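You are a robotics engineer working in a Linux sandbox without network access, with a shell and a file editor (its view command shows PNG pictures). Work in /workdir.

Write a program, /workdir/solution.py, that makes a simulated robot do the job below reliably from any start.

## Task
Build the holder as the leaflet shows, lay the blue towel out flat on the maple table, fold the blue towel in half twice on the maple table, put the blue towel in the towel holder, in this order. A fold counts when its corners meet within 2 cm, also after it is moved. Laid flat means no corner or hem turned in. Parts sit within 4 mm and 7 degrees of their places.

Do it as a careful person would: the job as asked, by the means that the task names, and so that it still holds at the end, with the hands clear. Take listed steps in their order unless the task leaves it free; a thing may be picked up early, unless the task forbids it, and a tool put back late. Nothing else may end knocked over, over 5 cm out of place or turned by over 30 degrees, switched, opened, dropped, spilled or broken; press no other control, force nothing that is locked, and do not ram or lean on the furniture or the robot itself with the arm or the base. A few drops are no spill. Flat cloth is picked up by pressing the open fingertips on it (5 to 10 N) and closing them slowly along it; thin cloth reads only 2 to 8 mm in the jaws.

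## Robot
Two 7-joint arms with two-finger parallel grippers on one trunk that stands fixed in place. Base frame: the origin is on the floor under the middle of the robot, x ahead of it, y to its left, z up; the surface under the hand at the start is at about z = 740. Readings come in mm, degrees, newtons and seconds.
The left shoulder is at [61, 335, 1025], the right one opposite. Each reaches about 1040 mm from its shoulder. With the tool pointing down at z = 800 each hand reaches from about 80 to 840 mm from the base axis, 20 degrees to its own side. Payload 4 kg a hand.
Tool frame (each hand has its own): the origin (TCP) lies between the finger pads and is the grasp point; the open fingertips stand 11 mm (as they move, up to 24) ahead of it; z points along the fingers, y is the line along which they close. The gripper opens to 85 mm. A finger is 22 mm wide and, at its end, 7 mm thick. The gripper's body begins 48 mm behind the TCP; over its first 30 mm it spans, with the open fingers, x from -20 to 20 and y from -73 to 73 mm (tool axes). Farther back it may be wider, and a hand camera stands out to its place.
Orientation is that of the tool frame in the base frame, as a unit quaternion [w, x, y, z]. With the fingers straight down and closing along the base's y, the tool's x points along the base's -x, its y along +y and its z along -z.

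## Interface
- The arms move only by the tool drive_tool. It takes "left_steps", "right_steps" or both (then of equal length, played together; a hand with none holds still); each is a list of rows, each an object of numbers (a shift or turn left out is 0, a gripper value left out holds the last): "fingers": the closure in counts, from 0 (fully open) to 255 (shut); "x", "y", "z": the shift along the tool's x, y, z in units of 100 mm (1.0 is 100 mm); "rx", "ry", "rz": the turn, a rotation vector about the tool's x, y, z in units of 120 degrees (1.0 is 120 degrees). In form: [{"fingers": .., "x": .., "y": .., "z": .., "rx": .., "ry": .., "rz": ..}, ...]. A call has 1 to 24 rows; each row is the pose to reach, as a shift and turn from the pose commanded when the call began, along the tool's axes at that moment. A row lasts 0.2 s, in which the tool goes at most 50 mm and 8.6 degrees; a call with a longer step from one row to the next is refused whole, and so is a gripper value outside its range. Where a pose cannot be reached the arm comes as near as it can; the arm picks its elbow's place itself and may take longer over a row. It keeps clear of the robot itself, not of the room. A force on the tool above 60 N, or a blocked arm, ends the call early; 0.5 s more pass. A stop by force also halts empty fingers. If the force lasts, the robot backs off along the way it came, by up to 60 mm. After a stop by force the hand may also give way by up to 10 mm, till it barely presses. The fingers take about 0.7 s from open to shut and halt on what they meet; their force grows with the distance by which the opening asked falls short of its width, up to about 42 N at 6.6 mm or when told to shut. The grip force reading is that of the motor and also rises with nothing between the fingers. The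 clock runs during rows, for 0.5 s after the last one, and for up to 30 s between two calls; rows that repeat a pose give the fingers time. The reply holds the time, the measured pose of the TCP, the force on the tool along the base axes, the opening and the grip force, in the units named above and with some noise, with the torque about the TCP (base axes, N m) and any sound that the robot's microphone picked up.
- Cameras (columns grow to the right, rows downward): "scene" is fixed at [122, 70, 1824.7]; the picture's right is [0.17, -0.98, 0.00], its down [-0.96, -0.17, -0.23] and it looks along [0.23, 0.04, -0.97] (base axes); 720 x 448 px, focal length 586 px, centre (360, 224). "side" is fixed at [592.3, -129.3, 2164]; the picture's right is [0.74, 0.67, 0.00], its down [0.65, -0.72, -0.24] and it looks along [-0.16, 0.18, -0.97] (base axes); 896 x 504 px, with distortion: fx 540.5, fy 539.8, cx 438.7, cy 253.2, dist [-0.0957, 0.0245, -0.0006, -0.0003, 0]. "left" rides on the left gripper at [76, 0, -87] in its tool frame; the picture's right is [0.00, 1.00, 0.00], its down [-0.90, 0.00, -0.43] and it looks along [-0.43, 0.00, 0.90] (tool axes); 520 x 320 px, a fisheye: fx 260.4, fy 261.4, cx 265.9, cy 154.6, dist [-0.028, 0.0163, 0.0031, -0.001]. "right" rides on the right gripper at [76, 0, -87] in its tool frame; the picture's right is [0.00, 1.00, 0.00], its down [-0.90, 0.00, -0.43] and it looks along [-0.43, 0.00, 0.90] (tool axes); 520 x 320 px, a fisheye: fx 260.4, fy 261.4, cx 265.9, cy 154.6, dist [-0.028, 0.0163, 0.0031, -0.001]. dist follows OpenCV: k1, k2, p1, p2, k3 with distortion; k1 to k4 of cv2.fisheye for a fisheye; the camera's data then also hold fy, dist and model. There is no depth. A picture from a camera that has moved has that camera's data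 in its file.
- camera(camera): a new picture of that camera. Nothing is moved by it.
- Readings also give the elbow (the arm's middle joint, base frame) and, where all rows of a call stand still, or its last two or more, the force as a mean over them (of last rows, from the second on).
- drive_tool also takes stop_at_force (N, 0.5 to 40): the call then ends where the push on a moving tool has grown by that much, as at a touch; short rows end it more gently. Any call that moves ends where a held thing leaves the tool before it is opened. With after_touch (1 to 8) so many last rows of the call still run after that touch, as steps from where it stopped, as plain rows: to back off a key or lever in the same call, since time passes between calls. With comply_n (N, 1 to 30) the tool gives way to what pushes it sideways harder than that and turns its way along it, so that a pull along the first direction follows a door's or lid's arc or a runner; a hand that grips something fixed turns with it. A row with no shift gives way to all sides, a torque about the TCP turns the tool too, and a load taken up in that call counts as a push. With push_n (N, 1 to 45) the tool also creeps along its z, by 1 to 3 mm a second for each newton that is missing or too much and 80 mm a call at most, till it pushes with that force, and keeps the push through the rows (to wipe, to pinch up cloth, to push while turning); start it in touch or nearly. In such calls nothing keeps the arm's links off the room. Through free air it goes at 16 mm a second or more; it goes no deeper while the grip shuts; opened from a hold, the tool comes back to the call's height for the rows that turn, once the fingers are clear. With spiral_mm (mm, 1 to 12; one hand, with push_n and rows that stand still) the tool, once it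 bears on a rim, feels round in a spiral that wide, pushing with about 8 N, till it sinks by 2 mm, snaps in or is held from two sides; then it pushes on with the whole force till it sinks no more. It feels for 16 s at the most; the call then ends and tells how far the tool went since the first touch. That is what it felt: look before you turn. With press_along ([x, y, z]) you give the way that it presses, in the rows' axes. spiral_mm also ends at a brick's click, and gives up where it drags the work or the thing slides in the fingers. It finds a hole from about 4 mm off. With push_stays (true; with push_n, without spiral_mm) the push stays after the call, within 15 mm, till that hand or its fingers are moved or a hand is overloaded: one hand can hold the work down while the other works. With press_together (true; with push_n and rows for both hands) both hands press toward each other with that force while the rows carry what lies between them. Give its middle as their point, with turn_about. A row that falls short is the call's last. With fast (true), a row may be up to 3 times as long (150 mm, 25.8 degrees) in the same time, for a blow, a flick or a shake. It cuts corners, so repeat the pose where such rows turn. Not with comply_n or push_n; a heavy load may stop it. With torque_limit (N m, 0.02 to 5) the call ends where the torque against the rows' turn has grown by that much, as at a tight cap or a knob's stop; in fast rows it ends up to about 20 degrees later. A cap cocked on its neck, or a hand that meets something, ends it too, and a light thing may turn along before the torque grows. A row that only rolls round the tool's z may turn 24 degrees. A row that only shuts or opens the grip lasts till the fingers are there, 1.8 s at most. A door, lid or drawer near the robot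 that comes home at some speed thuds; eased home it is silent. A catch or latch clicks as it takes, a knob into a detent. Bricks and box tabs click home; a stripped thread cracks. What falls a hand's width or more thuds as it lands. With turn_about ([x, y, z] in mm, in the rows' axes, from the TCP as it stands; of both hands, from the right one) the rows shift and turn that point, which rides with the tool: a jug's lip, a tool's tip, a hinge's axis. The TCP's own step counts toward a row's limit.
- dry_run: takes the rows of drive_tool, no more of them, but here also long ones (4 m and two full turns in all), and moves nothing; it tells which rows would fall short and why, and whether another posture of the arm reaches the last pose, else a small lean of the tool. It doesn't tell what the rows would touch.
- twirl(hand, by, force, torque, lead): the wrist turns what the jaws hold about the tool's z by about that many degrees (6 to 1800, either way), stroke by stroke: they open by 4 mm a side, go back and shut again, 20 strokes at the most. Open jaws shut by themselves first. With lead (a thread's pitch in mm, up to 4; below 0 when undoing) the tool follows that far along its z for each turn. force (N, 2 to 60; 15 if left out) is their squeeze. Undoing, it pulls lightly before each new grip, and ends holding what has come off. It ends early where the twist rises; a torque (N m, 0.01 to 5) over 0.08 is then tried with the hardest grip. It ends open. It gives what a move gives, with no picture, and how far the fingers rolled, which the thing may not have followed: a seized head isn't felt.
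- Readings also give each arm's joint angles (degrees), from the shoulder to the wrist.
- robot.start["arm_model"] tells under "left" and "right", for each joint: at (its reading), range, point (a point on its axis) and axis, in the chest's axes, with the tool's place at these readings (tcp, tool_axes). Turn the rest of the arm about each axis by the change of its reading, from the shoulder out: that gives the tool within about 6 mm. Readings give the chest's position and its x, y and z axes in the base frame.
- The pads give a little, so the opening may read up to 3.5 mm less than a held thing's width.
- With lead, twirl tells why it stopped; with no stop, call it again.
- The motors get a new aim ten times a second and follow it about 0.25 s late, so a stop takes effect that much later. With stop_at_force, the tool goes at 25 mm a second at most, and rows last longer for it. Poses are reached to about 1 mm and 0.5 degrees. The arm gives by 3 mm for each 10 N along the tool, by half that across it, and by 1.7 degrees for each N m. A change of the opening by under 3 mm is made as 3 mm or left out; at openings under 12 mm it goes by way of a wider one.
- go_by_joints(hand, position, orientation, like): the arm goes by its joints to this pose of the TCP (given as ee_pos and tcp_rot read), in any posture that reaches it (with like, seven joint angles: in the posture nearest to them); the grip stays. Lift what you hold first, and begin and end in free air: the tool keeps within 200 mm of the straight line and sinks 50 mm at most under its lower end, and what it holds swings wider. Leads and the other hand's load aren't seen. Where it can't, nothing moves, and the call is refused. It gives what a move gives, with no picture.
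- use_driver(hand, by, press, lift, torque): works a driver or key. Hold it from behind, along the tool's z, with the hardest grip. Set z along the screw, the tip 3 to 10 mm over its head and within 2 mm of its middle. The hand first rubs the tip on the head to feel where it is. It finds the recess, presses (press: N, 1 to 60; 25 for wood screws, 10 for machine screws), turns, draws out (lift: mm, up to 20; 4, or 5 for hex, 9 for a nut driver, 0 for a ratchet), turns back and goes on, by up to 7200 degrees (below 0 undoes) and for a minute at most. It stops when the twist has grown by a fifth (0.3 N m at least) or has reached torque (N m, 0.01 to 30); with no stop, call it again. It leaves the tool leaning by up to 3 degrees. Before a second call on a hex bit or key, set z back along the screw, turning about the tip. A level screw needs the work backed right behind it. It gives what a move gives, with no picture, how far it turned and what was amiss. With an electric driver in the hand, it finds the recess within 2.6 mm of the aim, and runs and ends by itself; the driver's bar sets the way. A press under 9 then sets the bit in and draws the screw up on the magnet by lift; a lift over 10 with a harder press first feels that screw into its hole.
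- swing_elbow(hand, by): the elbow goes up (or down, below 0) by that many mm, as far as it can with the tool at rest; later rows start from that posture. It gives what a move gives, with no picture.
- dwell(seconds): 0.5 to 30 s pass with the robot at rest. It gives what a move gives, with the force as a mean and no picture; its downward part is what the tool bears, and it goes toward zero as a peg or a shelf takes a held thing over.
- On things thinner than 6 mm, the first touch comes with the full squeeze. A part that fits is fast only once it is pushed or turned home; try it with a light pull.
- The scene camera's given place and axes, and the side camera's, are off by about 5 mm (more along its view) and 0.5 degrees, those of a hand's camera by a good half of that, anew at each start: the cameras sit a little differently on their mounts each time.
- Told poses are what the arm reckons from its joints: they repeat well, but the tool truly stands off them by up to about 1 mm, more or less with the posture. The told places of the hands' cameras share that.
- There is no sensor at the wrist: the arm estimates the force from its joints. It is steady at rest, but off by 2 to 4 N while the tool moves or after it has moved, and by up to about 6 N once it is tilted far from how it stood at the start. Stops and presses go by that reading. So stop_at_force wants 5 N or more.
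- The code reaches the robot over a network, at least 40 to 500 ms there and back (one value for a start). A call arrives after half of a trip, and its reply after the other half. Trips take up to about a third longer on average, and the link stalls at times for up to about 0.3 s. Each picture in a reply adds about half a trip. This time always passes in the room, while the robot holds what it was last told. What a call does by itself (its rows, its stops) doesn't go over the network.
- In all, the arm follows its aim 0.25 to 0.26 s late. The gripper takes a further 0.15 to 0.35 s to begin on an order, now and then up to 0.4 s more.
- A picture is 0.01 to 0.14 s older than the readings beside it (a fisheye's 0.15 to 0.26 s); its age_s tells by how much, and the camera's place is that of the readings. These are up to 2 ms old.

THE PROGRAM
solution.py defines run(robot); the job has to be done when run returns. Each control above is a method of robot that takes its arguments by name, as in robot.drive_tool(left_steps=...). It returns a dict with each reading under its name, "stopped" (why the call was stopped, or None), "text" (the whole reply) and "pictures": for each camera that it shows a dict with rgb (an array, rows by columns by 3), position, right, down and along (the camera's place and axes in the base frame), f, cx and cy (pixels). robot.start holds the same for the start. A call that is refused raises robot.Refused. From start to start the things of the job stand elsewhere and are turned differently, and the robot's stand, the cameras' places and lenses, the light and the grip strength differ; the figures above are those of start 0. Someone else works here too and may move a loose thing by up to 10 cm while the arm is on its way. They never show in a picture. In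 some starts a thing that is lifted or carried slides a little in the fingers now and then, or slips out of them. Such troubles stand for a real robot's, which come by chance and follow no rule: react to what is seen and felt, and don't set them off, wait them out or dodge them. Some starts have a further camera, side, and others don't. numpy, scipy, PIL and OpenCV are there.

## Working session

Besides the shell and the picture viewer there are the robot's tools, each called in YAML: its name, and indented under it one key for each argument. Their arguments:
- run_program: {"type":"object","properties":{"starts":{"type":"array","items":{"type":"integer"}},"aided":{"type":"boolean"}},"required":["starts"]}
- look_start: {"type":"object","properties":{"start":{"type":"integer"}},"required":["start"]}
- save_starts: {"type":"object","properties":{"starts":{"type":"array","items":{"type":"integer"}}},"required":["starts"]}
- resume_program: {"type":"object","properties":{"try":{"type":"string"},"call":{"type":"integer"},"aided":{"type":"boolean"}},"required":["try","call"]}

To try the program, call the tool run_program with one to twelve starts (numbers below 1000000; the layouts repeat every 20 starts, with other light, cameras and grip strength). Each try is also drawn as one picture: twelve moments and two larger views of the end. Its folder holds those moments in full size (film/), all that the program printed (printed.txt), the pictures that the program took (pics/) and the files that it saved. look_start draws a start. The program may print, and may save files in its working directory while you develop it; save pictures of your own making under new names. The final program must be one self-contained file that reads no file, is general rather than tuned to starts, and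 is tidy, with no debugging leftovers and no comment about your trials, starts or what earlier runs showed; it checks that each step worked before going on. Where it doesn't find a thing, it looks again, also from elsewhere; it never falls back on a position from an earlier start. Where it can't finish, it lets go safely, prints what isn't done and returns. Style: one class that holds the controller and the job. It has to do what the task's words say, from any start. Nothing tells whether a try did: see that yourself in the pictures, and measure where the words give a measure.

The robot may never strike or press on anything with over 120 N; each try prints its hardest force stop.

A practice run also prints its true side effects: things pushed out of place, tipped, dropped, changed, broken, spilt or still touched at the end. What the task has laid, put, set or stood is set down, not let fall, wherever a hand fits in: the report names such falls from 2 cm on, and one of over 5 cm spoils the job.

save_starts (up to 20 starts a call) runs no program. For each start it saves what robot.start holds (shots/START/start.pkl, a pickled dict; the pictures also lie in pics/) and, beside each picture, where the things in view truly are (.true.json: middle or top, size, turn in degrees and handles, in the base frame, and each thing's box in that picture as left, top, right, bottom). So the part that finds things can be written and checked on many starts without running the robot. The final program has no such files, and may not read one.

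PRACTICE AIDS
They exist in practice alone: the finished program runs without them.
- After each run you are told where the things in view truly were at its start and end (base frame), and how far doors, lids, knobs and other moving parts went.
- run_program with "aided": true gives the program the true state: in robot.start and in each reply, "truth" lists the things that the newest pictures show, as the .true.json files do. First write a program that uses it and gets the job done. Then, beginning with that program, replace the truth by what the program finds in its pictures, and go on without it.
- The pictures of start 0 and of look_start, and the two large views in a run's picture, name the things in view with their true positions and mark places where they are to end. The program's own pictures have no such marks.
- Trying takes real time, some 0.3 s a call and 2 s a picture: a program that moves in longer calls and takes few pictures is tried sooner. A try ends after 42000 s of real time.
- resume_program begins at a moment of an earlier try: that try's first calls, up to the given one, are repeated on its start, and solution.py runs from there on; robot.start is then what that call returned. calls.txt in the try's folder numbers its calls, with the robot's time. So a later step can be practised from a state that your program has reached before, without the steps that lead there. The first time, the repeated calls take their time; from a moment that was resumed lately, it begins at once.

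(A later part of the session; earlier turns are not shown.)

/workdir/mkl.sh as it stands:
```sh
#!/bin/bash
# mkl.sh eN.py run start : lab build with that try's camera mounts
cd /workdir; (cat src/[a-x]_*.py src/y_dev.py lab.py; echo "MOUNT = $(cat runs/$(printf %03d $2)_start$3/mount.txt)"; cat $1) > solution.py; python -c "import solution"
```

```bash
cd /workdir; sed -n 290,312p src/a_head.py; sed -n 1,112p src/b_move.py; ./mkl.sh e38.py 48 128 && echo built; tail -3 solution.py
```

```text
                 and other.along @ tip.along > 0.8 and other.into @ tip.into > 0.7), tip)


def four_sides(points):
    """The corners, in turn, of the four straight sides along an outline, and how far it strays from them."""
    corners = cv2.boxPoints(cv2.minAreaRect(points.astype(np.float32))).astype(float)
    for _ in range(2):
        lines = []
        for a, b in zip(corners, np.roll(corners, -1, 0)):
            across = unit([a[1] - b[1], b[0] - a[0]])
            along, off = (points - a) @ (b - a) / np.sum((b - a) ** 2), (points - a) @ across
            side = (abs(along - 0.5) < 0.44) & (abs(off) < 25)
            slope, start = np.polyfit(along[side], off[side], 1) if side.sum() > 10 else (0, 0)
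            lines.append(np.cross([*(a + start * across), 1], [*(b + (start + slope) * across), 1]))
        meetings = np.cross(np.roll(lines, 1, 0), lines)
        corners = meetings[:, :2] / meetings[:, 2:]
    strays = [abs(cv2.pointPolygonTest(shape.astype(np.float32), tuple(map(float, point)), True))
              for shape, others in ((corners, points), (points, corners)) for point in others]
    return corners, max(strays)


class TowelJob:
    """The controller and the job."""

    def __init__(self, robot):
        self.robot, self.reading = robot, robot.start
        self.shoulder = {hand: np.array(robot.start['chest position']) + [61, side * 335, 0] for hand, side in HANDS.items()}
        self.mount = {hand: np.zeros(6) for hand in HANDS}      # each camera's error in shift and turn
        self.tint = dict.fromkeys(HANDS, (0, 0.16, -0.35))      # the most table each camera has seen, and its colour
        self.at, self.sent = {}, {}                             # last aim as a pose, and as TCP place and axes
        self.held = {}                                          # the opening under which a hand has lost its load
        self.base = None
        self.seated = []                                        # the places that hold their slat
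        self.lane = None                                        # the free table's range in y, beside the holder
        for hand in HANDS:
            self.sync(hand)

    # ------------------------------------------------------------------ moving

    def axes(self, hand):
        return Rotation.from_quat(np.roll(self.reading[hand + '_tcp_rot'], -1)).as_matrix()

    def tip(self, hand):
        return self.reading[hand + '_ee_pos'] + TIP * self.axes(hand)[:, 2]

    def width(self, hand):
        return self.reading[hand + '_grip_width']

    def sync(self, hand):
        """Take the measured pose as the aim. The wrist's joint tells which full turn the yaw is in."""
        axes, tip = self.axes(hand), self.tip(hand)
        yaw, roll, pitch = Rotation.from_matrix(axes * [-1, 1, -1]).as_euler('ZXY', degrees=True)
        forearm = tip - (TIP + WRIST) * axes[:, 2] - self.reading[hand + '_elbow']
        twist = self.reading[hand + '_joint angles'][6] * HANDS[hand]
        self.at[hand] = pose(tip, wrap(yaw, bearing(forearm) - 180 - twist), -pitch, roll)
        self.sent[hand] = tip - TIP * axes[:, 2], axes

    def easy_yaw(self, hand, xy):
        """The yaw at which the wrist is in the middle of its range."""
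        return bearing(xy[:2] - self.shoulder[hand][:2]) - 180

    def posture(self, hand, aim):
        """The wrist's bearing and distance from the shoulder, and the lean of an upright arm's upper part."""
        wrist = aim[:3] - (TIP + WRIST) * frame(*aim[3:])[:, 2] - self.shoulder[hand]
        far = np.linalg.norm(wrist)
        lift = np.arccos(np.clip((UPPER_ARM ** 2 + far ** 2 - FOREARM ** 2) / (2 * UPPER_ARM * far), -1, 1))
        return bearing(wrist), far, np.degrees(np.arccos(wrist[2] / far) - lift)

    def reaches(self, hand, aim, margin=3.0):
        """Whether the arm takes this pose with its elbow ahead of the shoulder and the wrist within its turn."""
        toward, far, lean = self.posture(hand, aim)
        return REACH[0] + margin < far < REACH[1] - margin and lean > 9 and 8 < toward - aim[3] < 352

    def vantage(self, hand, xy, height, yaw=None, slant=0.0, above=0.0):
        """A pose in which the camera, at this height, sees the place this far above the picture's middle."""
        yaw, target = self.easy_yaw(hand, xy) if yaw is None else yaw, np.array([*xy, TABLE + 30])
        for pitch in sorted(range(-55, 16, 4), key=lambda pitch: abs(pitch + 25 - above - slant)):
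            sight = frame(yaw, pitch + 25 - above)[:, 2]
            camera = target + sight * (height - target[2]) / sight[2]
            aim = pose(camera - frame(yaw, pitch) @ [76, 0, -87 - TIP], yaw, pitch)
            if self.reaches(hand, aim):
                break
        return aim

    def holding(self, hand, thing, grip):
        """The pose of a hand whose pose in the part's own axes is grip."""
        turned = thing.axes @ frame(*grip[3:]) * [-1, 1, -1]
        yaw, roll, pitch = Rotation.from_matrix(turned).as_euler('ZXY', degrees=True)
        aim = pose(thing.middle + thing.axes @ grip[:3], yaw, -pitch, roll)
        aim[3] = wrap(yaw, self.posture(hand, aim)[0] - 180)
        return aim

    def tool(self, hand, aim):
        """The TCP's place and axes for a pose, leaning as far as the arm's reach demands."""
        axes, arm = frame(*aim[3:]), aim[:3] - self.shoulder[hand]
        far, long = np.linalg.norm(arm), TIP + WRIST
        least, most = np.arccos(np.clip((far ** 2 + long ** 2 - np.square(REACH)) / (2 * long * far), -1, 1))
        angle = np.arccos(np.clip(axes[:, 2] @ arm / far, -1, 1))
        lean = unit(np.cross(arm, axes[:, 2])) * (np.clip(angle, least, most) - angle)
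        axes = Rotation.from_rotvec(lean).as_matrix() @ axes
        return aim[:3] - TIP * axes[:, 2], axes

    def play(self, paths, widths=None, **options):
        """Drive the hands through their poses, one to a row. True if they arrived.

        A load that leaves its hand raises InterruptedError with the place where that happened.
        """
        count = len(next(iter(paths.values())))
        for first in range(0, count, 24):
            span = range(first, min(count, first + 24))
            rows = {hand + '_steps': [] for hand in paths}
            for hand, i in product(paths, span):
                (place, axes), (origin, start) = self.tool(hand, paths[hand][i]), self.sent[hand]
                turn = Rotation.from_matrix(start.T @ axes).as_rotvec(degrees=True)
                values = np.concatenate([(place - origin) @ start / 100, turn / 120]).tolist()
                row = dict(zip(('x', 'y', 'z', 'rx', 'ry', 'rz'), values))
                if widths and hand in widths:
                    row['fingers'] = float(np.clip(255 * (1 - np.broadcast_to(widths[hand], count)[i] / OPEN), 0, 255))
                rows[hand + '_steps'].append(row)
            self.reading = self.robot.drive_tool(**rows, **options)
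            arrived = [self.arrived(hand, paths[hand][span[-1]], options.get('push_n')) for hand in paths]
            for hand, least in self.held.items():
                if self.width(hand) < least:
                    del self.held[hand]
                    raise InterruptedError(self.tip(hand)[:2])
            if not all(arrived):
                return False
        return True

    def arrived(self, hand, aim, push):
        """Note where a call has left the hand's aim, and tell whether it is the one asked for."""
        place, axes = self.tool(hand, aim)
        measured = np.array(self.reading[hand + '_ee_pos'])
        off, askew = np.linalg.norm(measured - place), angle_between(axes, self.axes(hand))
        if push and askew < 3:
built
            except InterruptedError: J.say('SLIPPED'); J.set_down()
            J.shots = False; J.sheet(6, f'sheet{cycle}.png'); J.ims.clear()
    except (RuntimeError, InterruptedError) as e: J.say(f'FAILED {e!r}'); print('FAILED', e)
```

run_program:
  starts: [140,141,142,143,144,145,146,147,148,149,150,151]
  aided: true

```text
start 140: the program crashed; ended at 391 s after 184 calls; force stops 0; side effects: dish towel is still touched; picture: runs/052_start140/film.png
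truly, at the start (base frame, mm): towel holder middle [388.0, -211.0, 749.0], turned -78.0 degrees; side slat middle [363.0, 501.0, 782.0], turned -94.0 degrees; side slat middle [360.0, 461.0, 782.0], turned -94.0 degrees; cross slat middle [357.0, 422.0, 786.0], turned -94.0 degrees; blue towel middle [382.0, 136.0, 761.0], its own corners [[458.0, 46.0, 741.0], [402.0, 133.0, 741.0], [352.0, 297.0, 741.0], [470.0, 141.0, 741.0]], 27% lying open; maple table top [585.0, 120.0, 740.0], turned -90.0 degrees; towel holder top [370.0, -214.0, 759.0], turned -78.0 degrees; slat board middle [360.0, 461.0, 754.0], turned -94.0 degrees; towel holder leaflet middle [696.0, 138.0, 873.0], turned -88.0 degrees
truly, at the end (base frame, mm): towel holder middle [388.0, -211.0, 749.0], turned -78.0 degrees; side slat middle [363.0, 501.0, 782.0], turned -94.0 degrees; side slat middle [360.0, 461.0, 782.0], turned -94.0 degrees; cross slat middle [357.0, 422.0, 786.0], turned -94.0 degrees; blue towel middle [223.0, 201.0, 824.0], its own corners [[285.0, 90.0, 843.0], [178.0, 218.0, 741.0], [189.0, 191.0, 744.0], [244.0, 265.0, 741.0]], 19% lying open; maple table top [585.0, 120.0, 740.0], turned -90.0 degrees; towel holder top [370.0, -214.0, 759.0], turned -78.0 degrees; slat board middle [360.0, 461.0, 754.0], turned -94.0 degrees; towel holder leaflet middle [696.0, 138.0, 873.0], turned -88.0 degrees
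Traceback (most recent call last):
  File "solution.py", line 1276, in run
    t = J.flatten(); J.say('FLAT', [])
  File "solution.py", line 1127, in flatten
    self.unroll(towel) if dragged else self.spread(length, ends)
                                       ~~~~~~~~~~~^^^^^^^^^^^^^^
  File "solution.py", line 1099, in spread
    self.lay(aims, toward, drop, 50, 0.47 if toward[0] > 0 else 1)
    ~~~~~~~~^^^^^^^^^^^^^^^^^^^^^^^^^^^^^^^^^^^^^^^^^^^^^^^^^^^^^^
  File "solution.py", line 1036, in lay
    self.trace(curve, step=20, ease=True)
    ~~~~~~~~~~^^^^^^^^^^^^^^^^^^^^^^^^^^^
  File "solution.py", line 449, in trace
    return self.play({hand: [row[hand] for row in rows] for hand in rows[0]}, widths, **options)
           ~~~~~~~~~^^^^^^^^^^^^^^^^^^^^^^^^^^^^^^^^^^^^^^^^^^^^^^^^^^^^^^^^^^^^^^^^^^^^^^^^^^^^
  File "solution.py", line 1205, in play
    return TowelJob.play(s, paths, widths, **k)
           ~~~~~~~~~~~~~^^^^^^^^^^^^^^^^^^^^^^^
  File "solution.py", line 409, in play
    self.reading = self.robot.drive_tool(**rows, **options)
                   ~~~~~~~~~~~~~~~~~~~~~^^^^^^^^^^^^^^^^^^^
  File "solution.py", line 1187, in f
    r = getattr(s.r, name)(**k); s.calls += 1
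Refused: row 1 steps farther than a row can; nothing moved

start 141: the program ran to its end; ended at 742 s after 351 calls; force stops 0; side effects: none; picture: runs/052_start141/film.png
truly, at the start (base frame, mm): towel holder middle [401.0, -213.0, 749.0], turned -107.0 degrees; side slat middle [402.0, 501.0, 782.0], turned -97.0 degrees; side slat middle [397.0, 461.0, 782.0], turned -97.0 degrees; cross slat middle [392.0, 422.0, 786.0], turned -97.0 degrees; blue towel middle [382.0, 136.0, 761.0], its own corners [[458.0, 46.0, 741.0], [402.0, 133.0, 741.0], [352.0, 297.0, 741.0], [470.0, 141.0, 741.0]], 27% lying open; maple table top [585.0, 120.0, 740.0], turned -90.0 degrees; towel holder top [384.0, -208.0, 759.0], turned -107.0 degrees; slat board middle [397.0, 461.0, 754.0], turned -97.0 degrees; towel holder leaflet middle [716.0, 138.0, 873.0], turned -93.0 degrees
truly, at the end (base frame, mm): towel holder middle [401.0, -213.0, 749.0], turned -107.0 degrees; side slat middle [402.0, 501.0, 782.0], turned -97.0 degrees; side slat middle [397.0, 461.0, 782.0], turned -97.0 degrees; cross slat middle [392.0, 422.0, 786.0], turned -97.0 degrees; blue towel middle [381.0, 186.0, 746.0], its own corners [[463.0, 114.0, 741.0], [378.0, 94.0, 741.0], [457.0, 88.0, 741.0], [423.0, 84.0, 745.0]], 28% lying open; maple table top [585.0, 120.0, 740.0], turned -90.0 degrees; towel holder top [384.0, -208.0, 759.0], turned -107.0 degrees; slat board middle [397.0, 461.0, 754.0], turned -97.0 degrees; towel holder leaflet middle [716.0, 138.0, 873.0], turned -93.0 degrees

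start 142: the program ran to its end; ended at 351 s after 170 calls; force stops 0; side effects: dish towel is still touched; picture: runs/052_start142/film.png
truly, at the start (base frame, mm): towel holder middle [371.0, -204.0, 749.0], turned -99.0 degrees; side slat middle [383.0, 508.0, 782.0], turned -76.0 degrees; side slat middle [392.0, 469.0, 782.0], turned -76.0 degrees; cross slat middle [402.0, 430.0, 786.0], turned -76.0 degrees; blue towel middle [382.0, 136.0, 761.0], its own corners [[458.0, 46.0, 741.0], [402.0, 133.0, 741.0], [352.0, 297.0, 741.0], [470.0, 141.0, 741.0]], 27% lying open; maple table top [585.0, 120.0, 740.0], turned -90.0 degrees; towel holder top [353.0, -201.0, 759.0], turned -99.0 degrees; slat board middle [392.0, 469.0, 754.0], turned -76.0 degrees; towel holder leaflet middle [717.0, 127.0, 873.0], turned -93.0 degrees; filter base middle [894.0, 546.0, 772.0], turned -94.0 degrees
truly, at the end (base frame, mm): towel holder middle [371.0, -204.0, 749.0], turned -99.0 degrees; side slat middle [383.0, 508.0, 782.0], turned -76.0 degrees; side slat middle [392.0, 469.0, 782.0], turned -76.0 degrees; cross slat middle [402.0, 430.0, 786.0], turned -76.0 degrees; blue towel middle [390.0, 211.0, 755.0], its own corners [[471.0, 136.0, 743.0], [472.0, 145.0, 741.0], [429.0, 109.0, 746.0], [461.0, 134.0, 741.0]], 24% lying open; maple table top [585.0, 120.0, 740.0], turned -90.0 degrees; towel holder top [353.0, -201.0, 759.0], turned -99.0 degrees; slat board middle [392.0, 469.0, 754.0], turned -76.0 degrees; towel holder leaflet middle [717.0, 127.0, 873.0], turned -93.0 degrees
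FAILED a hand could not get to its place

start 143: the program ran to its end; ended at 674 s after 338 calls; force stops 0; side effects: none; picture: runs/052_start143/film.png
truly, at the start (base frame, mm): towel holder middle [382.0, -221.0, 749.0], turned -105.0 degrees; side slat middle [395.0, 502.0, 782.0], turned -90.0 degrees; side slat middle [395.0, 462.0, 782.0], turned -90.0 degrees; cross slat middle [396.0, 422.0, 786.0], turned -90.0 degrees; blue towel middle [382.0, 136.0, 761.0], its own corners [[458.0, 46.0, 741.0], [402.0, 133.0, 741.0], [352.0, 297.0, 741.0], [470.0, 141.0, 741.0]], 27% lying open; maple table top [585.0, 120.0, 740.0], turned -90.0 degrees; towel holder top [364.0, -216.0, 759.0], turned -105.0 degrees; slat board middle [395.0, 462.0, 754.0], turned -90.0 degrees; towel holder leaflet middle [701.0, 96.0, 873.0], turned -98.0 degrees; filter base middle [876.0, 559.0, 772.0], turned -100.0 degrees
truly, at the end (base frame, mm): towel holder middle [382.0, -221.0, 749.0], turned -105.0 degrees; side slat middle [395.0, 502.0, 782.0], turned -90.0 degrees; side slat middle [395.0, 462.0, 782.0], turned -90.0 degrees; cross slat middle [396.0, 422.0, 786.0], turned -90.0 degrees; blue towel middle [382.0, 177.0, 749.0], its own corners [[435.0, 73.0, 749.0], [438.0, 72.0, 743.0], [450.0, 90.0, 743.0], [432.0, 143.0, 747.0]], 26% lying open; maple table top [585.0, 120.0, 740.0], turned -90.0 degrees; towel holder top [364.0, -216.0, 759.0], turned -105.0 degrees; towel holder leaflet middle [701.0, 96.0, 873.0], turned -98.0 degrees; slat board middle [395.0, 462.0, 754.0], turned -90.0 degrees

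start 144: the program ran to its end; ended at 566 s after 271 calls; force stops 0; side effects: none; picture: runs/052_start144/film.png
truly, at the start (base frame, mm): towel holder middle [399.0, -226.0, 749.0], turned -64.0 degrees; side slat middle [366.0, 507.0, 782.0], turned -88.0 degrees; side slat middle [367.0, 467.0, 782.0], turned -88.0 degrees; cross slat middle [369.0, 427.0, 786.0], turned -88.0 degrees; blue towel middle [382.0, 136.0, 761.0], its own corners [[458.0, 46.0, 741.0], [402.0, 133.0, 741.0], [352.0, 297.0, 741.0], [470.0, 141.0, 741.0]], 27% lying open; maple table top [585.0, 120.0, 740.0], turned -90.0 degrees; towel holder top [383.0, -234.0, 759.0], turned -64.0 degrees; slat board middle [367.0, 467.0, 754.0], turned -88.0 degrees; towel holder leaflet middle [693.0, 120.0, 873.0], turned -90.0 degrees
truly, at the end (base frame, mm): towel holder middle [399.0, -226.0, 749.0], turned -64.0 degrees; side slat middle [366.0, 507.0, 782.0], turned -88.0 degrees; side slat middle [367.0, 467.0, 782.0], turned -88.0 degrees; cross slat middle [369.0, 427.0, 786.0], turned -88.0 degrees; blue towel middle [357.0, 168.0, 748.0], its own corners [[450.0, 92.0, 742.0], [352.0, 45.0, 749.0], [325.0, 103.0, 744.0], [462.0, 109.0, 744.0]], 32% lying open; maple table top [585.0, 120.0, 740.0], turned -90.0 degrees; towel holder top [383.0, -234.0, 759.0], turned -64.0 degrees; towel holder leaflet middle [693.0, 120.0, 873.0], turned -90.0 degrees; slat board middle [367.0, 467.0, 754.0], turned -88.0 degrees

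start 145: the program ran to its end; ended at 441 s after 203 calls; force stops 0; side effects: dish towel is still touched; picture: runs/052_start145/film.png
truly, at the start (base frame, mm): towel holder middle [375.0, -223.0, 749.0], turned -77.0 degrees; side slat middle [369.0, 501.0, 782.0], turned -93.0 degrees; side slat middle [367.0, 461.0, 782.0], turned -93.0 degrees; cross slat middle [364.0, 421.0, 786.0], turned -93.0 degrees; blue towel middle [382.0, 136.0, 761.0], its own corners [[458.0, 46.0, 741.0], [402.0, 133.0, 741.0], [352.0, 297.0, 741.0], [470.0, 141.0, 741.0]], 27% lying open; maple table top [585.0, 120.0, 740.0], turned -90.0 degrees; towel holder top [358.0, -227.0, 759.0], turned -77.0 degrees; slat board middle [367.0, 461.0, 754.0], turned -93.0 degrees; towel holder leaflet middle [703.0, 141.0, 873.0], turned -93.0 degrees
truly, at the end (base frame, mm): towel holder middle [375.0, -223.0, 749.0], turned -77.0 degrees; side slat middle [369.0, 501.0, 782.0], turned -93.0 degrees; side slat middle [367.0, 461.0, 782.0], turned -93.0 degrees; cross slat middle [364.0, 421.0, 786.0], turned -93.0 degrees; blue towel middle [430.0, 178.0, 755.0], its own corners [[519.0, 89.0, 758.0], [410.0, 200.0, 741.0], [353.0, 237.0, 741.0], [337.0, 252.0, 741.0]], 26% lying open; maple table top [585.0, 120.0, 740.0], turned -90.0 degrees; towel holder top [358.0, -227.0, 759.0], turned -77.0 degrees; towel holder leaflet middle [703.0, 141.0, 873.0], turned -93.0 degrees; slat board middle [367.0, 461.0, 754.0], turned -93.0 degrees; faucet base middle [905.0, 120.0, 798.0], turned -90.0 degrees
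FAILED a hand could not get to its place

start 146: the program ran to its end; ended at 212 s after 88 calls; force stops 0; side effects: dish towel is still touched; picture: runs/052_start146/film.png
truly, at the start (base frame, mm): towel holder middle [388.0, -199.0, 749.0], turned -70.0 degrees; side slat middle [391.0, 501.0, 782.0], turned -91.0 degrees; side slat middle [390.0, 461.0, 782.0], turned -91.0 degrees; cross slat middle [390.0, 421.0, 786.0], turned -91.0 degrees; blue towel middle [382.0, 136.0, 761.0], its own corners [[458.0, 46.0, 741.0], [402.0, 133.0, 741.0], [352.0, 297.0, 741.0], [470.0, 141.0, 741.0]], 27% lying open; maple table top [585.0, 120.0, 740.0], turned -90.0 degrees; towel holder top [371.0, -205.0, 759.0], turned -70.0 degrees; slat board middle [390.0, 461.0, 754.0], turned -91.0 degrees; towel holder leaflet middle [695.0, 98.0, 873.0], turned -93.0 degrees; filter base middle [879.0, 543.0, 772.0], turned -99.0 degrees
truly, at the end (base frame, mm): towel holder middle [388.0, -199.0, 749.0], turned -70.0 degrees; side slat middle [391.0, 501.0, 782.0], turned -91.0 degrees; side slat middle [390.0, 461.0, 782.0], turned -91.0 degrees; cross slat middle [390.0, 421.0, 786.0], turned -91.0 degrees; blue towel middle [398.0, 186.0, 743.0], its own corners [[532.0, -2.0, 741.0], [266.0, 2.0, 741.0], [292.0, 386.0, 747.0], [526.0, 367.0, 741.0]], 89% lying open; maple table top [585.0, 120.0, 740.0], turned -90.0 degrees; towel holder top [371.0, -205.0, 759.0], turned -70.0 degrees; slat board middle [390.0, 461.0, 754.0], turned -91.0 degrees; towel holder leaflet middle [695.0, 98.0, 873.0], turned -93.0 degrees; housing board middle [605.0, -10.0, 433.0], turned -90.0 degrees
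FAILED [404.5 359. ]

start 147: the program ran to its end; ended at 57 s after 32 calls; force stops 0; side effects: none; picture: runs/052_start147/film.png
truly, at the start (base frame, mm): towel holder middle [353.0, -201.0, 749.0], turned -89.0 degrees; side slat middle [380.0, 505.0, 782.0], turned -90.0 degrees; side slat middle [380.0, 465.0, 782.0], turned -90.0 degrees; cross slat middle [380.0, 425.0, 786.0], turned -90.0 degrees; blue towel middle [382.0, 136.0, 761.0], its own corners [[458.0, 46.0, 741.0], [402.0, 133.0, 741.0], [352.0, 297.0, 741.0], [470.0, 141.0, 741.0]], 27% lying open; maple table top [585.0, 120.0, 740.0], turned -90.0 degrees; towel holder top [335.0, -201.0, 759.0], turned -89.0 degrees; slat board middle [380.0, 465.0, 754.0], turned -90.0 degrees; towel holder leaflet middle [684.0, 145.0, 873.0], turned -81.0 degrees
truly, at the end (base frame, mm): towel holder middle [353.0, -201.0, 749.0], turned -89.0 degrees; side slat middle [380.0, 505.0, 782.0], turned -90.0 degrees; side slat middle [380.0, 465.0, 782.0], turned -90.0 degrees; cross slat middle [380.0, 425.0, 786.0], turned -90.0 degrees; blue towel middle [382.0, 136.0, 761.0], its own corners [[458.0, 46.0, 741.0], [402.0, 133.0, 741.0], [352.0, 297.0, 741.0], [470.0, 141.0, 741.0]], 27% lying open; maple table top [585.0, 120.0, 740.0], turned -90.0 degrees; towel holder top [335.0, -201.0, 759.0], turned -89.0 degrees
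FAILED the base of the holder was not found

start 148: the program ran to its end; ended at 434 s after 205 calls; force stops 0; side effects: dish towel is still touched; picture: runs/052_start148/film.png
truly, at the start (base frame, mm): towel holder middle [383.0, -256.0, 749.0], turned -101.0 degrees; side slat middle [380.0, 455.0, 782.0], turned -90.0 degrees; side slat middle [380.0, 415.0, 782.0], turned -90.0 degrees; cross slat middle [380.0, 375.0, 786.0], turned -90.0 degrees; blue towel middle [382.0, 86.0, 761.0], its own corners [[458.0, -4.0, 741.0], [402.0, 83.0, 741.0], [352.0, 247.0, 741.0], [470.0, 91.0, 741.0]], 27% lying open; maple table top [585.0, 70.0, 740.0], turned -90.0 degrees; towel holder top [366.0, -253.0, 759.0], turned -101.0 degrees; slat board middle [380.0, 415.0, 754.0], turned -90.0 degrees; towel holder leaflet middle [722.0, 42.0, 873.0], turned -93.0 degrees
truly, at the end (base frame, mm): towel holder middle [383.0, -256.0, 749.0], turned -101.0 degrees; side slat middle [380.0, 455.0, 782.0], turned -90.0 degrees; side slat middle [380.0, 415.0, 782.0], turned -90.0 degrees; cross slat middle [380.0, 375.0, 786.0], turned -90.0 degrees; blue towel middle [387.0, -2.0, 759.0], its own corners [[527.0, -19.0, 743.0], [434.0, 67.0, 757.0], [367.0, -50.0, 741.0], [325.0, -46.0, 741.0]], 22% lying open; maple table top [585.0, 70.0, 740.0], turned -90.0 degrees; towel holder top [366.0, -253.0, 759.0], turned -101.0 degrees; towel holder leaflet middle [722.0, 42.0, 873.0], turned -93.0 degrees; slat board middle [380.0, 415.0, 754.0], turned -90.0 degrees
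FAILED a hand could not get to its place

start 149: the program ran to its end; ended at 498 s after 217 calls; force stops 4, the hardest at 74 N; side effects: none; picture: runs/052_start149/film.png
truly, at the start (base frame, mm): towel holder middle [400.0, -207.0, 749.0], turned -84.0 degrees; side slat middle [372.0, 500.0, 782.0], turned -91.0 degrees; side slat middle [371.0, 460.0, 782.0], turned -91.0 degrees; cross slat middle [370.0, 420.0, 786.0], turned -91.0 degrees; blue towel middle [382.0, 136.0, 761.0], its own corners [[458.0, 46.0, 741.0], [402.0, 133.0, 741.0], [352.0, 297.0, 741.0], [470.0, 141.0, 741.0]], 27% lying open; maple table top [585.0, 120.0, 740.0], turned -90.0 degrees; towel holder top [383.0, -209.0, 759.0], turned -84.0 degrees; slat board middle [371.0, 460.0, 754.0], turned -91.0 degrees; towel holder leaflet middle [711.0, 125.0, 873.0], turned -85.0 degrees
truly, at the end (base frame, mm): towel holder middle [400.0, -207.0, 749.0], turned -84.0 degrees; side slat middle [372.0, 500.0, 782.0], turned -91.0 degrees; side slat middle [371.0, 460.0, 782.0], turned -91.0 degrees; cross slat middle [370.0, 420.0, 786.0], turned -91.0 degrees; blue towel middle [397.0, 58.0, 754.0], its own corners [[371.0, 2.0, 741.0], [311.0, 23.0, 741.0], [555.0, -20.0, 745.0], [525.0, 85.0, 741.0]], 32% lying open; maple table top [585.0, 120.0, 740.0], turned -90.0 degrees; towel holder top [383.0, -209.0, 759.0], turned -84.0 degrees; towel holder leaflet middle [711.0, 125.0, 873.0], turned -85.0 degrees; slat board middle [371.0, 460.0, 754.0], turned -91.0 degrees
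FAILED a hand could not get to its place

start 150: the program ran to its end; ended at 572 s after 282 calls; force stops 0; side effects: dish towel is still touched; picture: runs/052_start150/film.png
truly, at the start (base frame, mm): towel holder middle [401.0, -218.0, 749.0], turned -89.0 degrees; side slat middle [363.0, 509.0, 782.0], turned -81.0 degrees; side slat middle [369.0, 470.0, 782.0], turned -81.0 degrees; cross slat middle [375.0, 430.0, 786.0], turned -81.0 degrees; blue towel middle [382.0, 136.0, 761.0], its own corners [[458.0, 46.0, 741.0], [402.0, 133.0, 741.0], [352.0, 297.0, 741.0], [470.0, 141.0, 741.0]], 27% lying open; maple table top [585.0, 120.0, 740.0], turned -90.0 degrees; towel holder top [383.0, -219.0, 759.0], turned -89.0 degrees; towel holder leaflet middle [690.0, 129.0, 873.0], turned -98.0 degrees; slat board middle [369.0, 470.0, 754.0], turned -81.0 degrees
truly, at the end (base frame, mm): towel holder middle [401.0, -218.0, 749.0], turned -89.0 degrees; side slat middle [363.0, 509.0, 782.0], turned -81.0 degrees; side slat middle [369.0, 470.0, 782.0], turned -81.0 degrees; cross slat middle [375.0, 430.0, 786.0], turned -81.0 degrees; blue towel middle [278.0, 170.0, 752.0], its own corners [[325.0, 33.0, 762.0], [304.0, 4.0, 741.0], [360.0, 328.0, 744.0], [248.0, 265.0, 741.0]], 38% lying open; maple table top [585.0, 120.0, 740.0], turned -90.0 degrees; towel holder top [383.0, -219.0, 759.0], turned -89.0 degrees; slat board middle [369.0, 470.0, 754.0], turned -81.0 degrees; towel holder leaflet middle [690.0, 129.0, 873.0], turned -98.0 degrees
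FAILED a hand could not get to its place

start 151: the program ran to its end; ended at 354 s after 182 calls; force stops 0; side effects: none; picture: runs/052_start151/film.png
truly, at the start (base frame, mm): towel holder middle [361.0, -219.0, 749.0], turned -86.0 degrees; side slat middle [405.0, 509.0, 782.0], turned -90.0 degrees; side slat middle [405.0, 469.0, 782.0], turned -90.0 degrees; cross slat middle [405.0, 429.0, 786.0], turned -90.0 degrees; blue towel middle [382.0, 136.0, 761.0], its own corners [[458.0, 46.0, 741.0], [402.0, 133.0, 741.0], [352.0, 297.0, 741.0], [470.0, 141.0, 741.0]], 27% lying open; maple table top [585.0, 120.0, 740.0], turned -90.0 degrees; towel holder top [343.0, -220.0, 759.0], turned -86.0 degrees; towel holder leaflet middle [697.0, 118.0, 873.0], turned -98.0 degrees; slat board middle [405.0, 469.0, 754.0], turned -90.0 degrees
truly, at the end (base frame, mm): towel holder middle [361.0, -246.0, 749.0], turned -89.0 degrees; side slat middle [405.0, 509.0, 782.0], turned -90.0 degrees; side slat middle [405.0, 469.0, 782.0], turned -90.0 degrees; cross slat middle [405.0, 429.0, 786.0], turned -90.0 degrees; blue towel middle [267.0, 68.0, 733.0], its own corners [[409.0, -114.0, 743.0], [186.0, -119.0, 700.0], [170.0, 259.0, 678.0], [391.0, 262.0, 741.0]], 82% lying open; maple table top [585.0, 120.0, 740.0], turned -90.0 degrees; towel holder top [343.0, -246.0, 759.0], turned -89.0 degrees; slat board middle [405.0, 469.0, 754.0], turned -90.0 degrees; towel holder leaflet middle [697.0, 118.0, 873.0], turned -98.0 degrees; spout collar middle [505.0, -85.0, 437.0], turned -90.0 degrees; flow knob middle [505.0, -10.0, 443.0], turned -90.0 degrees; dome cover middle [605.0, -210.0, 453.0], turned -90.0 degrees
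FAILED the towel did not come to lie flat
```

```bash
cd /workdir; cat ts.sh; for s in 140 141 142 143; do echo == $s; cat runs/052_start$s/say.txt | grep -E 'SEE|FLAT|VARIANT|FOLDED|SLIP|FAILED|hung|pinched|^[23][0-9]0' | sed -E 's/#[0-9]+ ?//g; s/t([0-9]+)\([0-9]+\)/t\1/; s/F\[[^]]*\]//g; s/\[\[.*//; s/ +/ /g' | cut -c1-170; done
```

```text
#!/bin/bash
# ts.sh run starts... : towel story
r=$(printf %03d $1); shift
for s in "$@"; do echo "== $s"; grep -E "^(SEE|SLIPPED|BUILT|FLAT|FOLDED|FAILED|hung|laid|over|390|270|closed|pinched|w |low|dragged|VARIANT)" runs/${r}_start$s/say.txt | sed -E 's/ F\[[^]]*\]//g; s/ t[0-9]+\([0-9]+\)//; s/ +/ /g; s/ [lr]: \[[^]]*\]//g; s/ mid \[[^]]*\]//; s/ a-?[0-9]+ i-?[0-9]+//g; s/\. / /g; s/\.\]/]/g' | awk '/^(closed|pinched|w |low|dragged|390|270|BUILT|FLAT|FOLDED|VARIANT|SLIPPED)/{printf "%s; ", $0; next} {print}' | tail -n +${FROM:-1}; done
== 140
SEE p13 stray 41 sides [158. 244. 107. 222.] mid [384. 159.] | open 0.27 top 811 L 96 171 S 103 196 D 272 68 
270.0 [366. 298.] 0.40 a-57 i-147 [466. 144.] 1.00 a120 i-150 t50 
pinched t73 l: [341. 559.3 960. ] w85.2 r: [438.4 166.4 776.1] w2.4
pinched t93 l: [364.7 279. 778.2] w3.2 r: [438.8 166.6 776.2] w2.4
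SEE p15 stray 7 sides [216. 392. 223. 377.] mid [403. 161.] | open 0.79 top 771 L 395 360 S 173 214 D 428 418 
390.0 [520. 350.] 0.95 a-90 i180 [496. -40.] 1.00 a84 i174 t130 
pinched t145 l: [507.9 292.9 777.5] w2.8 r: [489.7 17.5 777.3] w2.8
SEE p17 stray 7 sides [269. 393. 277. 394.] mid [395. 167.] | open 0.99 top 752 L 391 388 S 269 268 D 473 473 
FLAT t178 
pinched t196 l: [405.3 347.2 779.2] w13.2 r: [403.5 -16.3 778.6] w2.0
hung open 0.16 top 893 L 387 385 S 85 19 D 395 382 
SEE p19 stray 12 sides [132. 393. 138. 393.] mid [375. 163.] | open 0.52 top 768 L 390 387 S 5 6 D 391 386 
VARIANT 16 t216 
pinched t241 l: [429.6 156.8 780.7] w3.2 r: [321.8 158.9 780.1] w5.6
hung open 0.08 top 959 L 31 23 S 31 23 D 35 40 
SEE p21 stray 11 sides [198. 143. 197. 143.] mid [383. 175.] | open 0.27 top 778 L 35 22 S 17 28 D 9 50 
FOLDED t266 
SEE p23 stray 12 sides [199. 143. 197. 143.] mid [383. 175.] | open 0.27 top 778 L 35 22 S 17 28 D 9 50 
390.0 [434. 278.] 0.70 a-84 i-174 [452. 84.] 0.72 a102 i-168 t271 
pinched t295 l: [341.1 558.3 958.9] w85.2 r: [432.8 112.4 779.5] w3.2
pinched t309 l: [424.6 245. 780.7] w11.2 r: [433.1 112.6 779.6] w3.2
SEE p25 stray 44 sides [138. 214. 169. 202.] mid [463. 167.] | open 0.29 top 790 L 216 155 S 101 30 D 231 151 
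390.0 [542. 244.] 0.84 a-108 i162 [524. 50.] 1.00 a78 i168 t341 
pinched t356 l: [338.9 560. 959.3] w85.2 r: [519. 84.7 777. ] w2.4
pinched t370 l: [518.6 212.3 778.9] w4.8 r: [519.3 88.1 778.1] w2.8
== 141
SEE p13 stray 36 sides [159. 228. 114. 227.] mid [385. 159.] | open 0.27 top 811 L 96 171 S 103 196 D 272 68 
270.0 [362. 298.] 0.40 a-55 i-145 [468. 144.] 1.00 a120 i-150 t51 
pinched t71 l: [340.5 559.2 959.4] w85.1 r: [440.8 166.4 776.8] w2.3
pinched t86 l: [361.1 278. 778.6] w2.3 r: [441.1 166.2 776.9] w2.3
SEE p15 stray 20 sides [222. 389. 239. 378.] mid [400. 161.] | open 0.82 top 777 L 394 359 S 174 227 D 438 412 
390.0 [522. 348.] 1.00 a-90 i180 [500. -42.] 1.00 a78 i168 t123 
pinched t136 l: [510.8 290. 778.5] w2.3 r: [498.5 15.3 777.5] w2.3
SEE p17 stray 8 sides [271. 389. 276. 391.] mid [394. 170.] | open 1.0 top 753 L 393 386 S 266 266 D 472 471 
FLAT t167 
pinched t189 l: [405.3 349.5 780.3] w2.3 r: [402.6 -12.6 778.9] w2.3
hung open 0.18 top 891 L 389 384 S 32 37 D 402 371 
SEE p19 stray 12 sides [403. 139. 394. 136.] mid [377. 175.] | open 0.52 top 759 L 390 388 S 28 26 D 407 370 
VARIANT 24 t210 
pinched t234 l: [433.6 175.3 784.5] w3.0 r: [326.4 170.2 781.4] w1.9
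hung open 0.08 top 964 L 35 19 S 16 27 D 16 21 
SEE p21 stray 14 sides [182. 137. 189. 134.] mid [378. 174.] | open 0.24 top 775 L 38 8 S 20 24 D 14 18 
FOLDED t259 
SEE p23 stray 14 sides [182. 137. 189. 135.] mid [377. 174.] | open 0.24 top 775 L 38 8 S 20 24 D 14 18 
390.0 [432. 270.] 0.69 a-78 i-168 [432. 80.] 0.71 a84 i174 t264 
pinched t279 l: [340.6 559.3 959.4] w85.1 r: [422.7 113.3 780.3] w2.3
pinched t299 l: [426.6 234.6 780. ] w4.2 r: [424.3 116.8 787.5] w2.3
SEE p25 stray 60 sides [179. 207. 156. 186.] mid [365. 199.] | open 0.28 top 793 L 124 25 S 136 30 D 126 20 
390.0 [454. 246.] 1.00 a-120 i150 [410. 62.] 0.80 a72 i162 t333 
pinched t354 l: [426.6 223.9 780.8] w5.3 r: [ 335.9 -560.8 960.9] w85.1
pinched t376 l: [426.8 223.9 781. ] w5.3 r: [408.9 96.5 774.9] w1.9
SEE p27 stray 30 sides [274. 117. 258. 170.] mid [462. 207.] | open 0.33 top 785 L 171 52 S 162 24 D 175 29 
270.0 [350. 278.] 0.48 a-54 i36 [542. 60.] 0.40 a131 i41 t407 
pinched t422 l: [382.2 253.9 780.3] w2.3 r: [525.4 96.5 775.4] w1.5
SEE p29 stray 87 sides [153. 268. 262. 250.] mid [421. 68.] | open 0.39 top 784 L 210 222 S 256 63 D 153 213 
270.0 [494. 190.] 0.80 a-66 i-156 [546. 2.] 0.47 a102 i-168 t456 
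pinched t479 l: [496.3 154.5 779. ] w2.3 r: [ 343.4 -559.9 960. ] w85.1
pinched t498 l: [496.6 153.6 778.6] w2.3 r: [530.6 15.3 776.8] w3.0
SEE p31 stray 29 sides [371. 277. 376. 225.] mid [405. 156.] | open 0.87 top 770 L 341 350 S 225 275 D 447 402 
390.0 [538. 338.] 0.86 a-120 i150 [548. -10.] 1.00 a90 i180 t533 
pinched t548 l: [498.7 294.8 779.1] w2.3 r: [534.9 46.1 776.1] w2.3
SEE p33 stray 10 sides [280. 385. 235. 389.] mid [395. 154.] | open 0.92 top 765 L 387 389 S 236 275 D 461 467 
SEE p35 stray 84 sides [137. 394. 259. 402.] mid [285. 162.] | open 0.83 top 750 L 389 380 S 236 216 D 439 450 
390.0 [416. 342.] 1.00 a-102 i168 [384. -42.] 1.00 a84 i174 t601 
pinched t614 l: [392.6 289.1 779.7] w2.3 r: [378.7 16.2 777.9] w2.3
SEE p37 stray 7 sides [274. 388. 272. 390.] mid [396. 157.] | open 0.99 top 753 L 393 390 S 264 274 D 478 472 
FLAT t646 
pinched t666 l: [405.4 335.2 780. ] w2.3 r: [405.1 -22.6 779.8] w2.3
hung open 0.17 top 893 L 390 383 S 10 62 D 386 388 
SEE p39 stray 10 sides [389. 147. 392. 128.] mid [387. 153.] | open 0.51 top 771 L 389 394 S 31 33 D 381 399 
VARIANT 16 t686 
pinched t715 l: [443.1 158.3 780.9] w3.0 r: [343.2 154.2 778.9] w3.4
hung open 0.08 top 965 L 48 44 S 69 41 D 28 75 
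SEE p41 stray 14 sides [192. 170. 199. 133.] mid [383. 183.] | open 0.28 top 772 L 50 79 S 87 34 D 27 46 
FOLDED t741 
== 142
SEE p13 stray 39 sides [159. 229. 109. 225.] mid [385. 159.] | open 0.27 top 811 L 96 171 S 103 196 D 272 68 
270.0 [364. 296.] 0.40 a-56 i-146 [468. 142.] 1.00 a120 i-150 t52 
pinched t69 l: [340.7 559.8 959.9] w85.3 r: [441.2 164.2 776.5] w2.4
pinched t88 l: [362.1 277.3 778.6] w2.4 r: [441.2 164.6 776.2] w2.4
SEE p15 stray 26 sides [232. 395. 232. 366.] mid [396. 148.] | open 0.82 top 778 L 390 346 S 176 232 D 436 402 
390.0 [516. 334.] 1.00 a-96 i174 [504. -48.] 1.00 a84 i174 t124 
pinched t138 l: [496.8 278.1 776.9] w2.4 r: [498.2 8.6 776.9] w2.4
SEE p17 stray 6 sides [270. 393. 277. 391.] mid [395. 160.] | open 1.0 top 748 L 394 392 S 272 272 D 480 476 
FLAT t171 
pinched t193 l: [405.9 340.2 779.8] w2.8 r: [402.7 -23.9 779.1] w2.4
hung open 0.13 top 890 L 392 377 S 31 16 D 404 365 
SEE p19 stray 21 sides [131. 389. 141. 398.] mid [384. 163.] | open 0.5 top 763 L 392 378 S 32 14 D 403 367 
VARIANT 16 t215 
pinched t240 l: [445. 159. 781.3] w3.6 r: [336.6 156.2 778.5] w3.2
hung open 0.07 top 961 L 22 43 S 22 30 D 31 16 
SEE p21 stray 13 sides [192. 150. 194. 141.] mid [389. 165.] | open 0.28 top 766 L 26 45 S 24 42 D 22 14 
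FOLDED t264 
SEE p23 stray 14 sides [192. 150. 195. 141.] mid [389. 165.] | open 0.28 top 766 L 26 45 S 24 42 D 22 14 
390.0 [318. 254.] 0.92 a-84 i6 [332. 68.] 0.57 a96 i6 t270 
pinched t291 l: [334.1 223.1 780.7] w4.1 r: [ 342.2 -559.2 958.1] w85.3
pinched t306 l: [334. 223.1 780.5] w4.1 r: [342.2 82.5 776.5] w0.0
SLIPPED t313 l: [333.9 223.1 780.5] w4.1 r: [343.1 82.2 737. ] w48.9
SEE p25 stray 14 sides [155. 195. 130. 152.] mid [383. 195.] | open 0.24 top 784 L 13 46 S 17 38 D 33 8 
270.0 [310. 264.] 0.40 a15 i-75 [432. 296.] 0.56 a-168 i-78 t328 
pinched t346 l: [340.2 559.7 958.6] w84.8 r: [419.8 281.1 779.7] w4.8
FAILED RuntimeError('a hand could not get to its place') t350 l: [331.2 366. 922.8] w48.0 r: [419.9 281.1 779.4] w4.8
== 143
SEE p13 stray 33 sides [158. 214. 122. 224.] mid [384. 158.] | open 0.27 top 811 L 96 171 S 103 196 D 272 68 
270.0 [362. 296.] 0.40 a-55 i-145 [468. 142.] 1.00 a120 i-150 t52 
pinched t74 l: [342.5 559.3 959.6] w85.2 r: [441.2 163.4 774.7] w2.4
pinched t88 l: [361.1 277.3 778.8] w2.4 r: [441.3 163.8 775.2] w2.4
SEE p15 stray 9 sides [214. 392. 245. 382.] mid [399. 162.] | open 0.81 top 772 L 397 349 S 197 241 D 451 411 
390.0 [512. 348.] 0.93 a-90 i180 [502. -42.] 1.00 a78 i168 t122 
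pinched t135 l: [500.4 290.7 778.2] w2.4 r: [501.7 15.7 777.4] w2.4
SEE p17 stray 6 sides [270. 391. 277. 394.] mid [394. 166.] | open 1.0 top 750 L 390 388 S 268 272 D 476 472 
FLAT t167 
pinched t181 l: [406.4 345.2 780.2] w2.4 r: [400.7 -16.9 778.5] w1.9
hung open 0.15 top 891 L 394 387 S 25 12 D 400 381 
SEE p19 stray 11 sides [127. 399. 139. 393.] mid [381. 164.] | open 0.48 top 770 L 396 392 S 14 12 D 402 385 
VARIANT 24 t202 
pinched t225 l: [434.8 156.6 782.6] w2.9 r: [325.7 159.3 782.1] w3.1
hung open 0.07 top 957 L 20 6 S 25 27 D 21 31 
SEE p21 stray 16 sides [153. 188. 139. 194.] mid [378. 174.] | open 0.27 top 778 L 36 34 S 33 33 D 3 52 
FOLDED t249 
SEE p23 stray 17 sides [194. 154. 187. 138.] mid [378. 174.] | open 0.27 top 778 L 36 34 S 33 33 D 3 52 
390.0 [442. 272.] 0.99 a-84 i-174 [436. 80.] 0.60 a90 i180 t253 
pinched t274 l: [433.4 238.2 780.7] w6.7 r: [ 343.2 -558.7 961.7] w84.7
pinched t290 stopped l: [432.4 240.3 778.9] w6.7 r: [424.5 112.6 760.1] w0.0
SLIPPED t295 l: [432.3 240.1 778.9] w6.7 r: [425.1 112.3 741.3] w48.7
SEE p25 stray 16 sides [185. 151. 144. 138.] mid [380. 203.] | open 0.23 top 786 L 17 41 S 37 11 D 6 46 
390.0 [326. 302.] 0.96 a-114 i-24 [368. 118.] 0.48 a102 i12 t310 
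pinched t332 l: [324.4 267.2 782.8] w3.6 r: [ 339.5 -558.6 962.8] w85.2
pinched t357 l: [323.6 266.8 782.8] w3.6 r: [376.6 136. 780.7] w1.9
SEE p27 stray 43 sides [151. 228. 168. 169.] mid [342. 181.] | open 0.28 top 786 L 251 118 S 79 78 D 190 188 
390.0 [436. 282.] 0.84 a-90 i180 [332. 68.] 0.97 a72 i162 t385 
pinched t405 l: [339.3 560.2 959.2] w85.2 r: [330.5 102.9 778.6] w2.4
pinched t424 l: [424.5 248.6 781.6] w2.4 r: [330.6 102.8 778.3] w2.4
SEE p29 stray 58 sides [293. 367. 158. 309.] mid [426. 143.] | open 0.66 top 783 L 353 321 S 271 74 D 283 385 
SEE p31 stray 69 sides [268. 376. 237. 263.] mid [291. 146.] | open 0.62 top 772 L 345 293 S 243 62 D 288 350 
390.0 [386. 328.] 0.86 a-90 i180 [390. -26.] 1.00 a84 i174 t477 
pinched t488 l: [373.3 271.3 780.2] w3.1 r: [383.8 31.2 777.3] w2.4
SEE p33 stray 72 sides [292. 363. 169. 348.] mid [430. 158.] | open 0.69 top 782 L 356 298 S 272 101 D 260 384 
SEE p35 stray 64 sides [243. 384. 241. 288.] mid [301. 163.] | open 0.67 top 772 L 380 272 S 241 126 D 263 387 
390.0 [388. 358.] 0.51 a-90 i180 [392. -12.] 1.00 a84 i174 t539 
pinched t552 l: [376.4 317.4 778.6] w2.9 r: [385.8 45.3 777.9] w2.4
SEE p37 stray 8 sides [273. 377. 272. 398.] mid [409. 158.] | open 0.97 top 757 L 375 388 S 269 256 D 474 453 
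FLAT t584 
pinched t604 l: [438.7 338.7 778.6] w2.4 r: [402.4 -21.5 778.5] w1.9
hung open 0.13 top 894 L 378 392 S 15 28 D 393 378 
SEE p39 stray 11 sides [134. 389. 140. 396.] mid [380. 158.] | open 0.5 top 773 L 376 392 S 7 22 D 389 379 
VARIANT 16 t624 
pinched t649 l: [435.8 153.3 779.9] w6.5 r: [328.5 152.2 778.8] w1.9
hung open 0.09 top 957 L 33 33 S 10 25 D 42 28 
SEE p41 stray 15 sides [145. 190. 138. 192.] mid [379. 171.] | open 0.26 top 771 L 70 22 S 7 56 D 23 71 
FOLDED t673 
```

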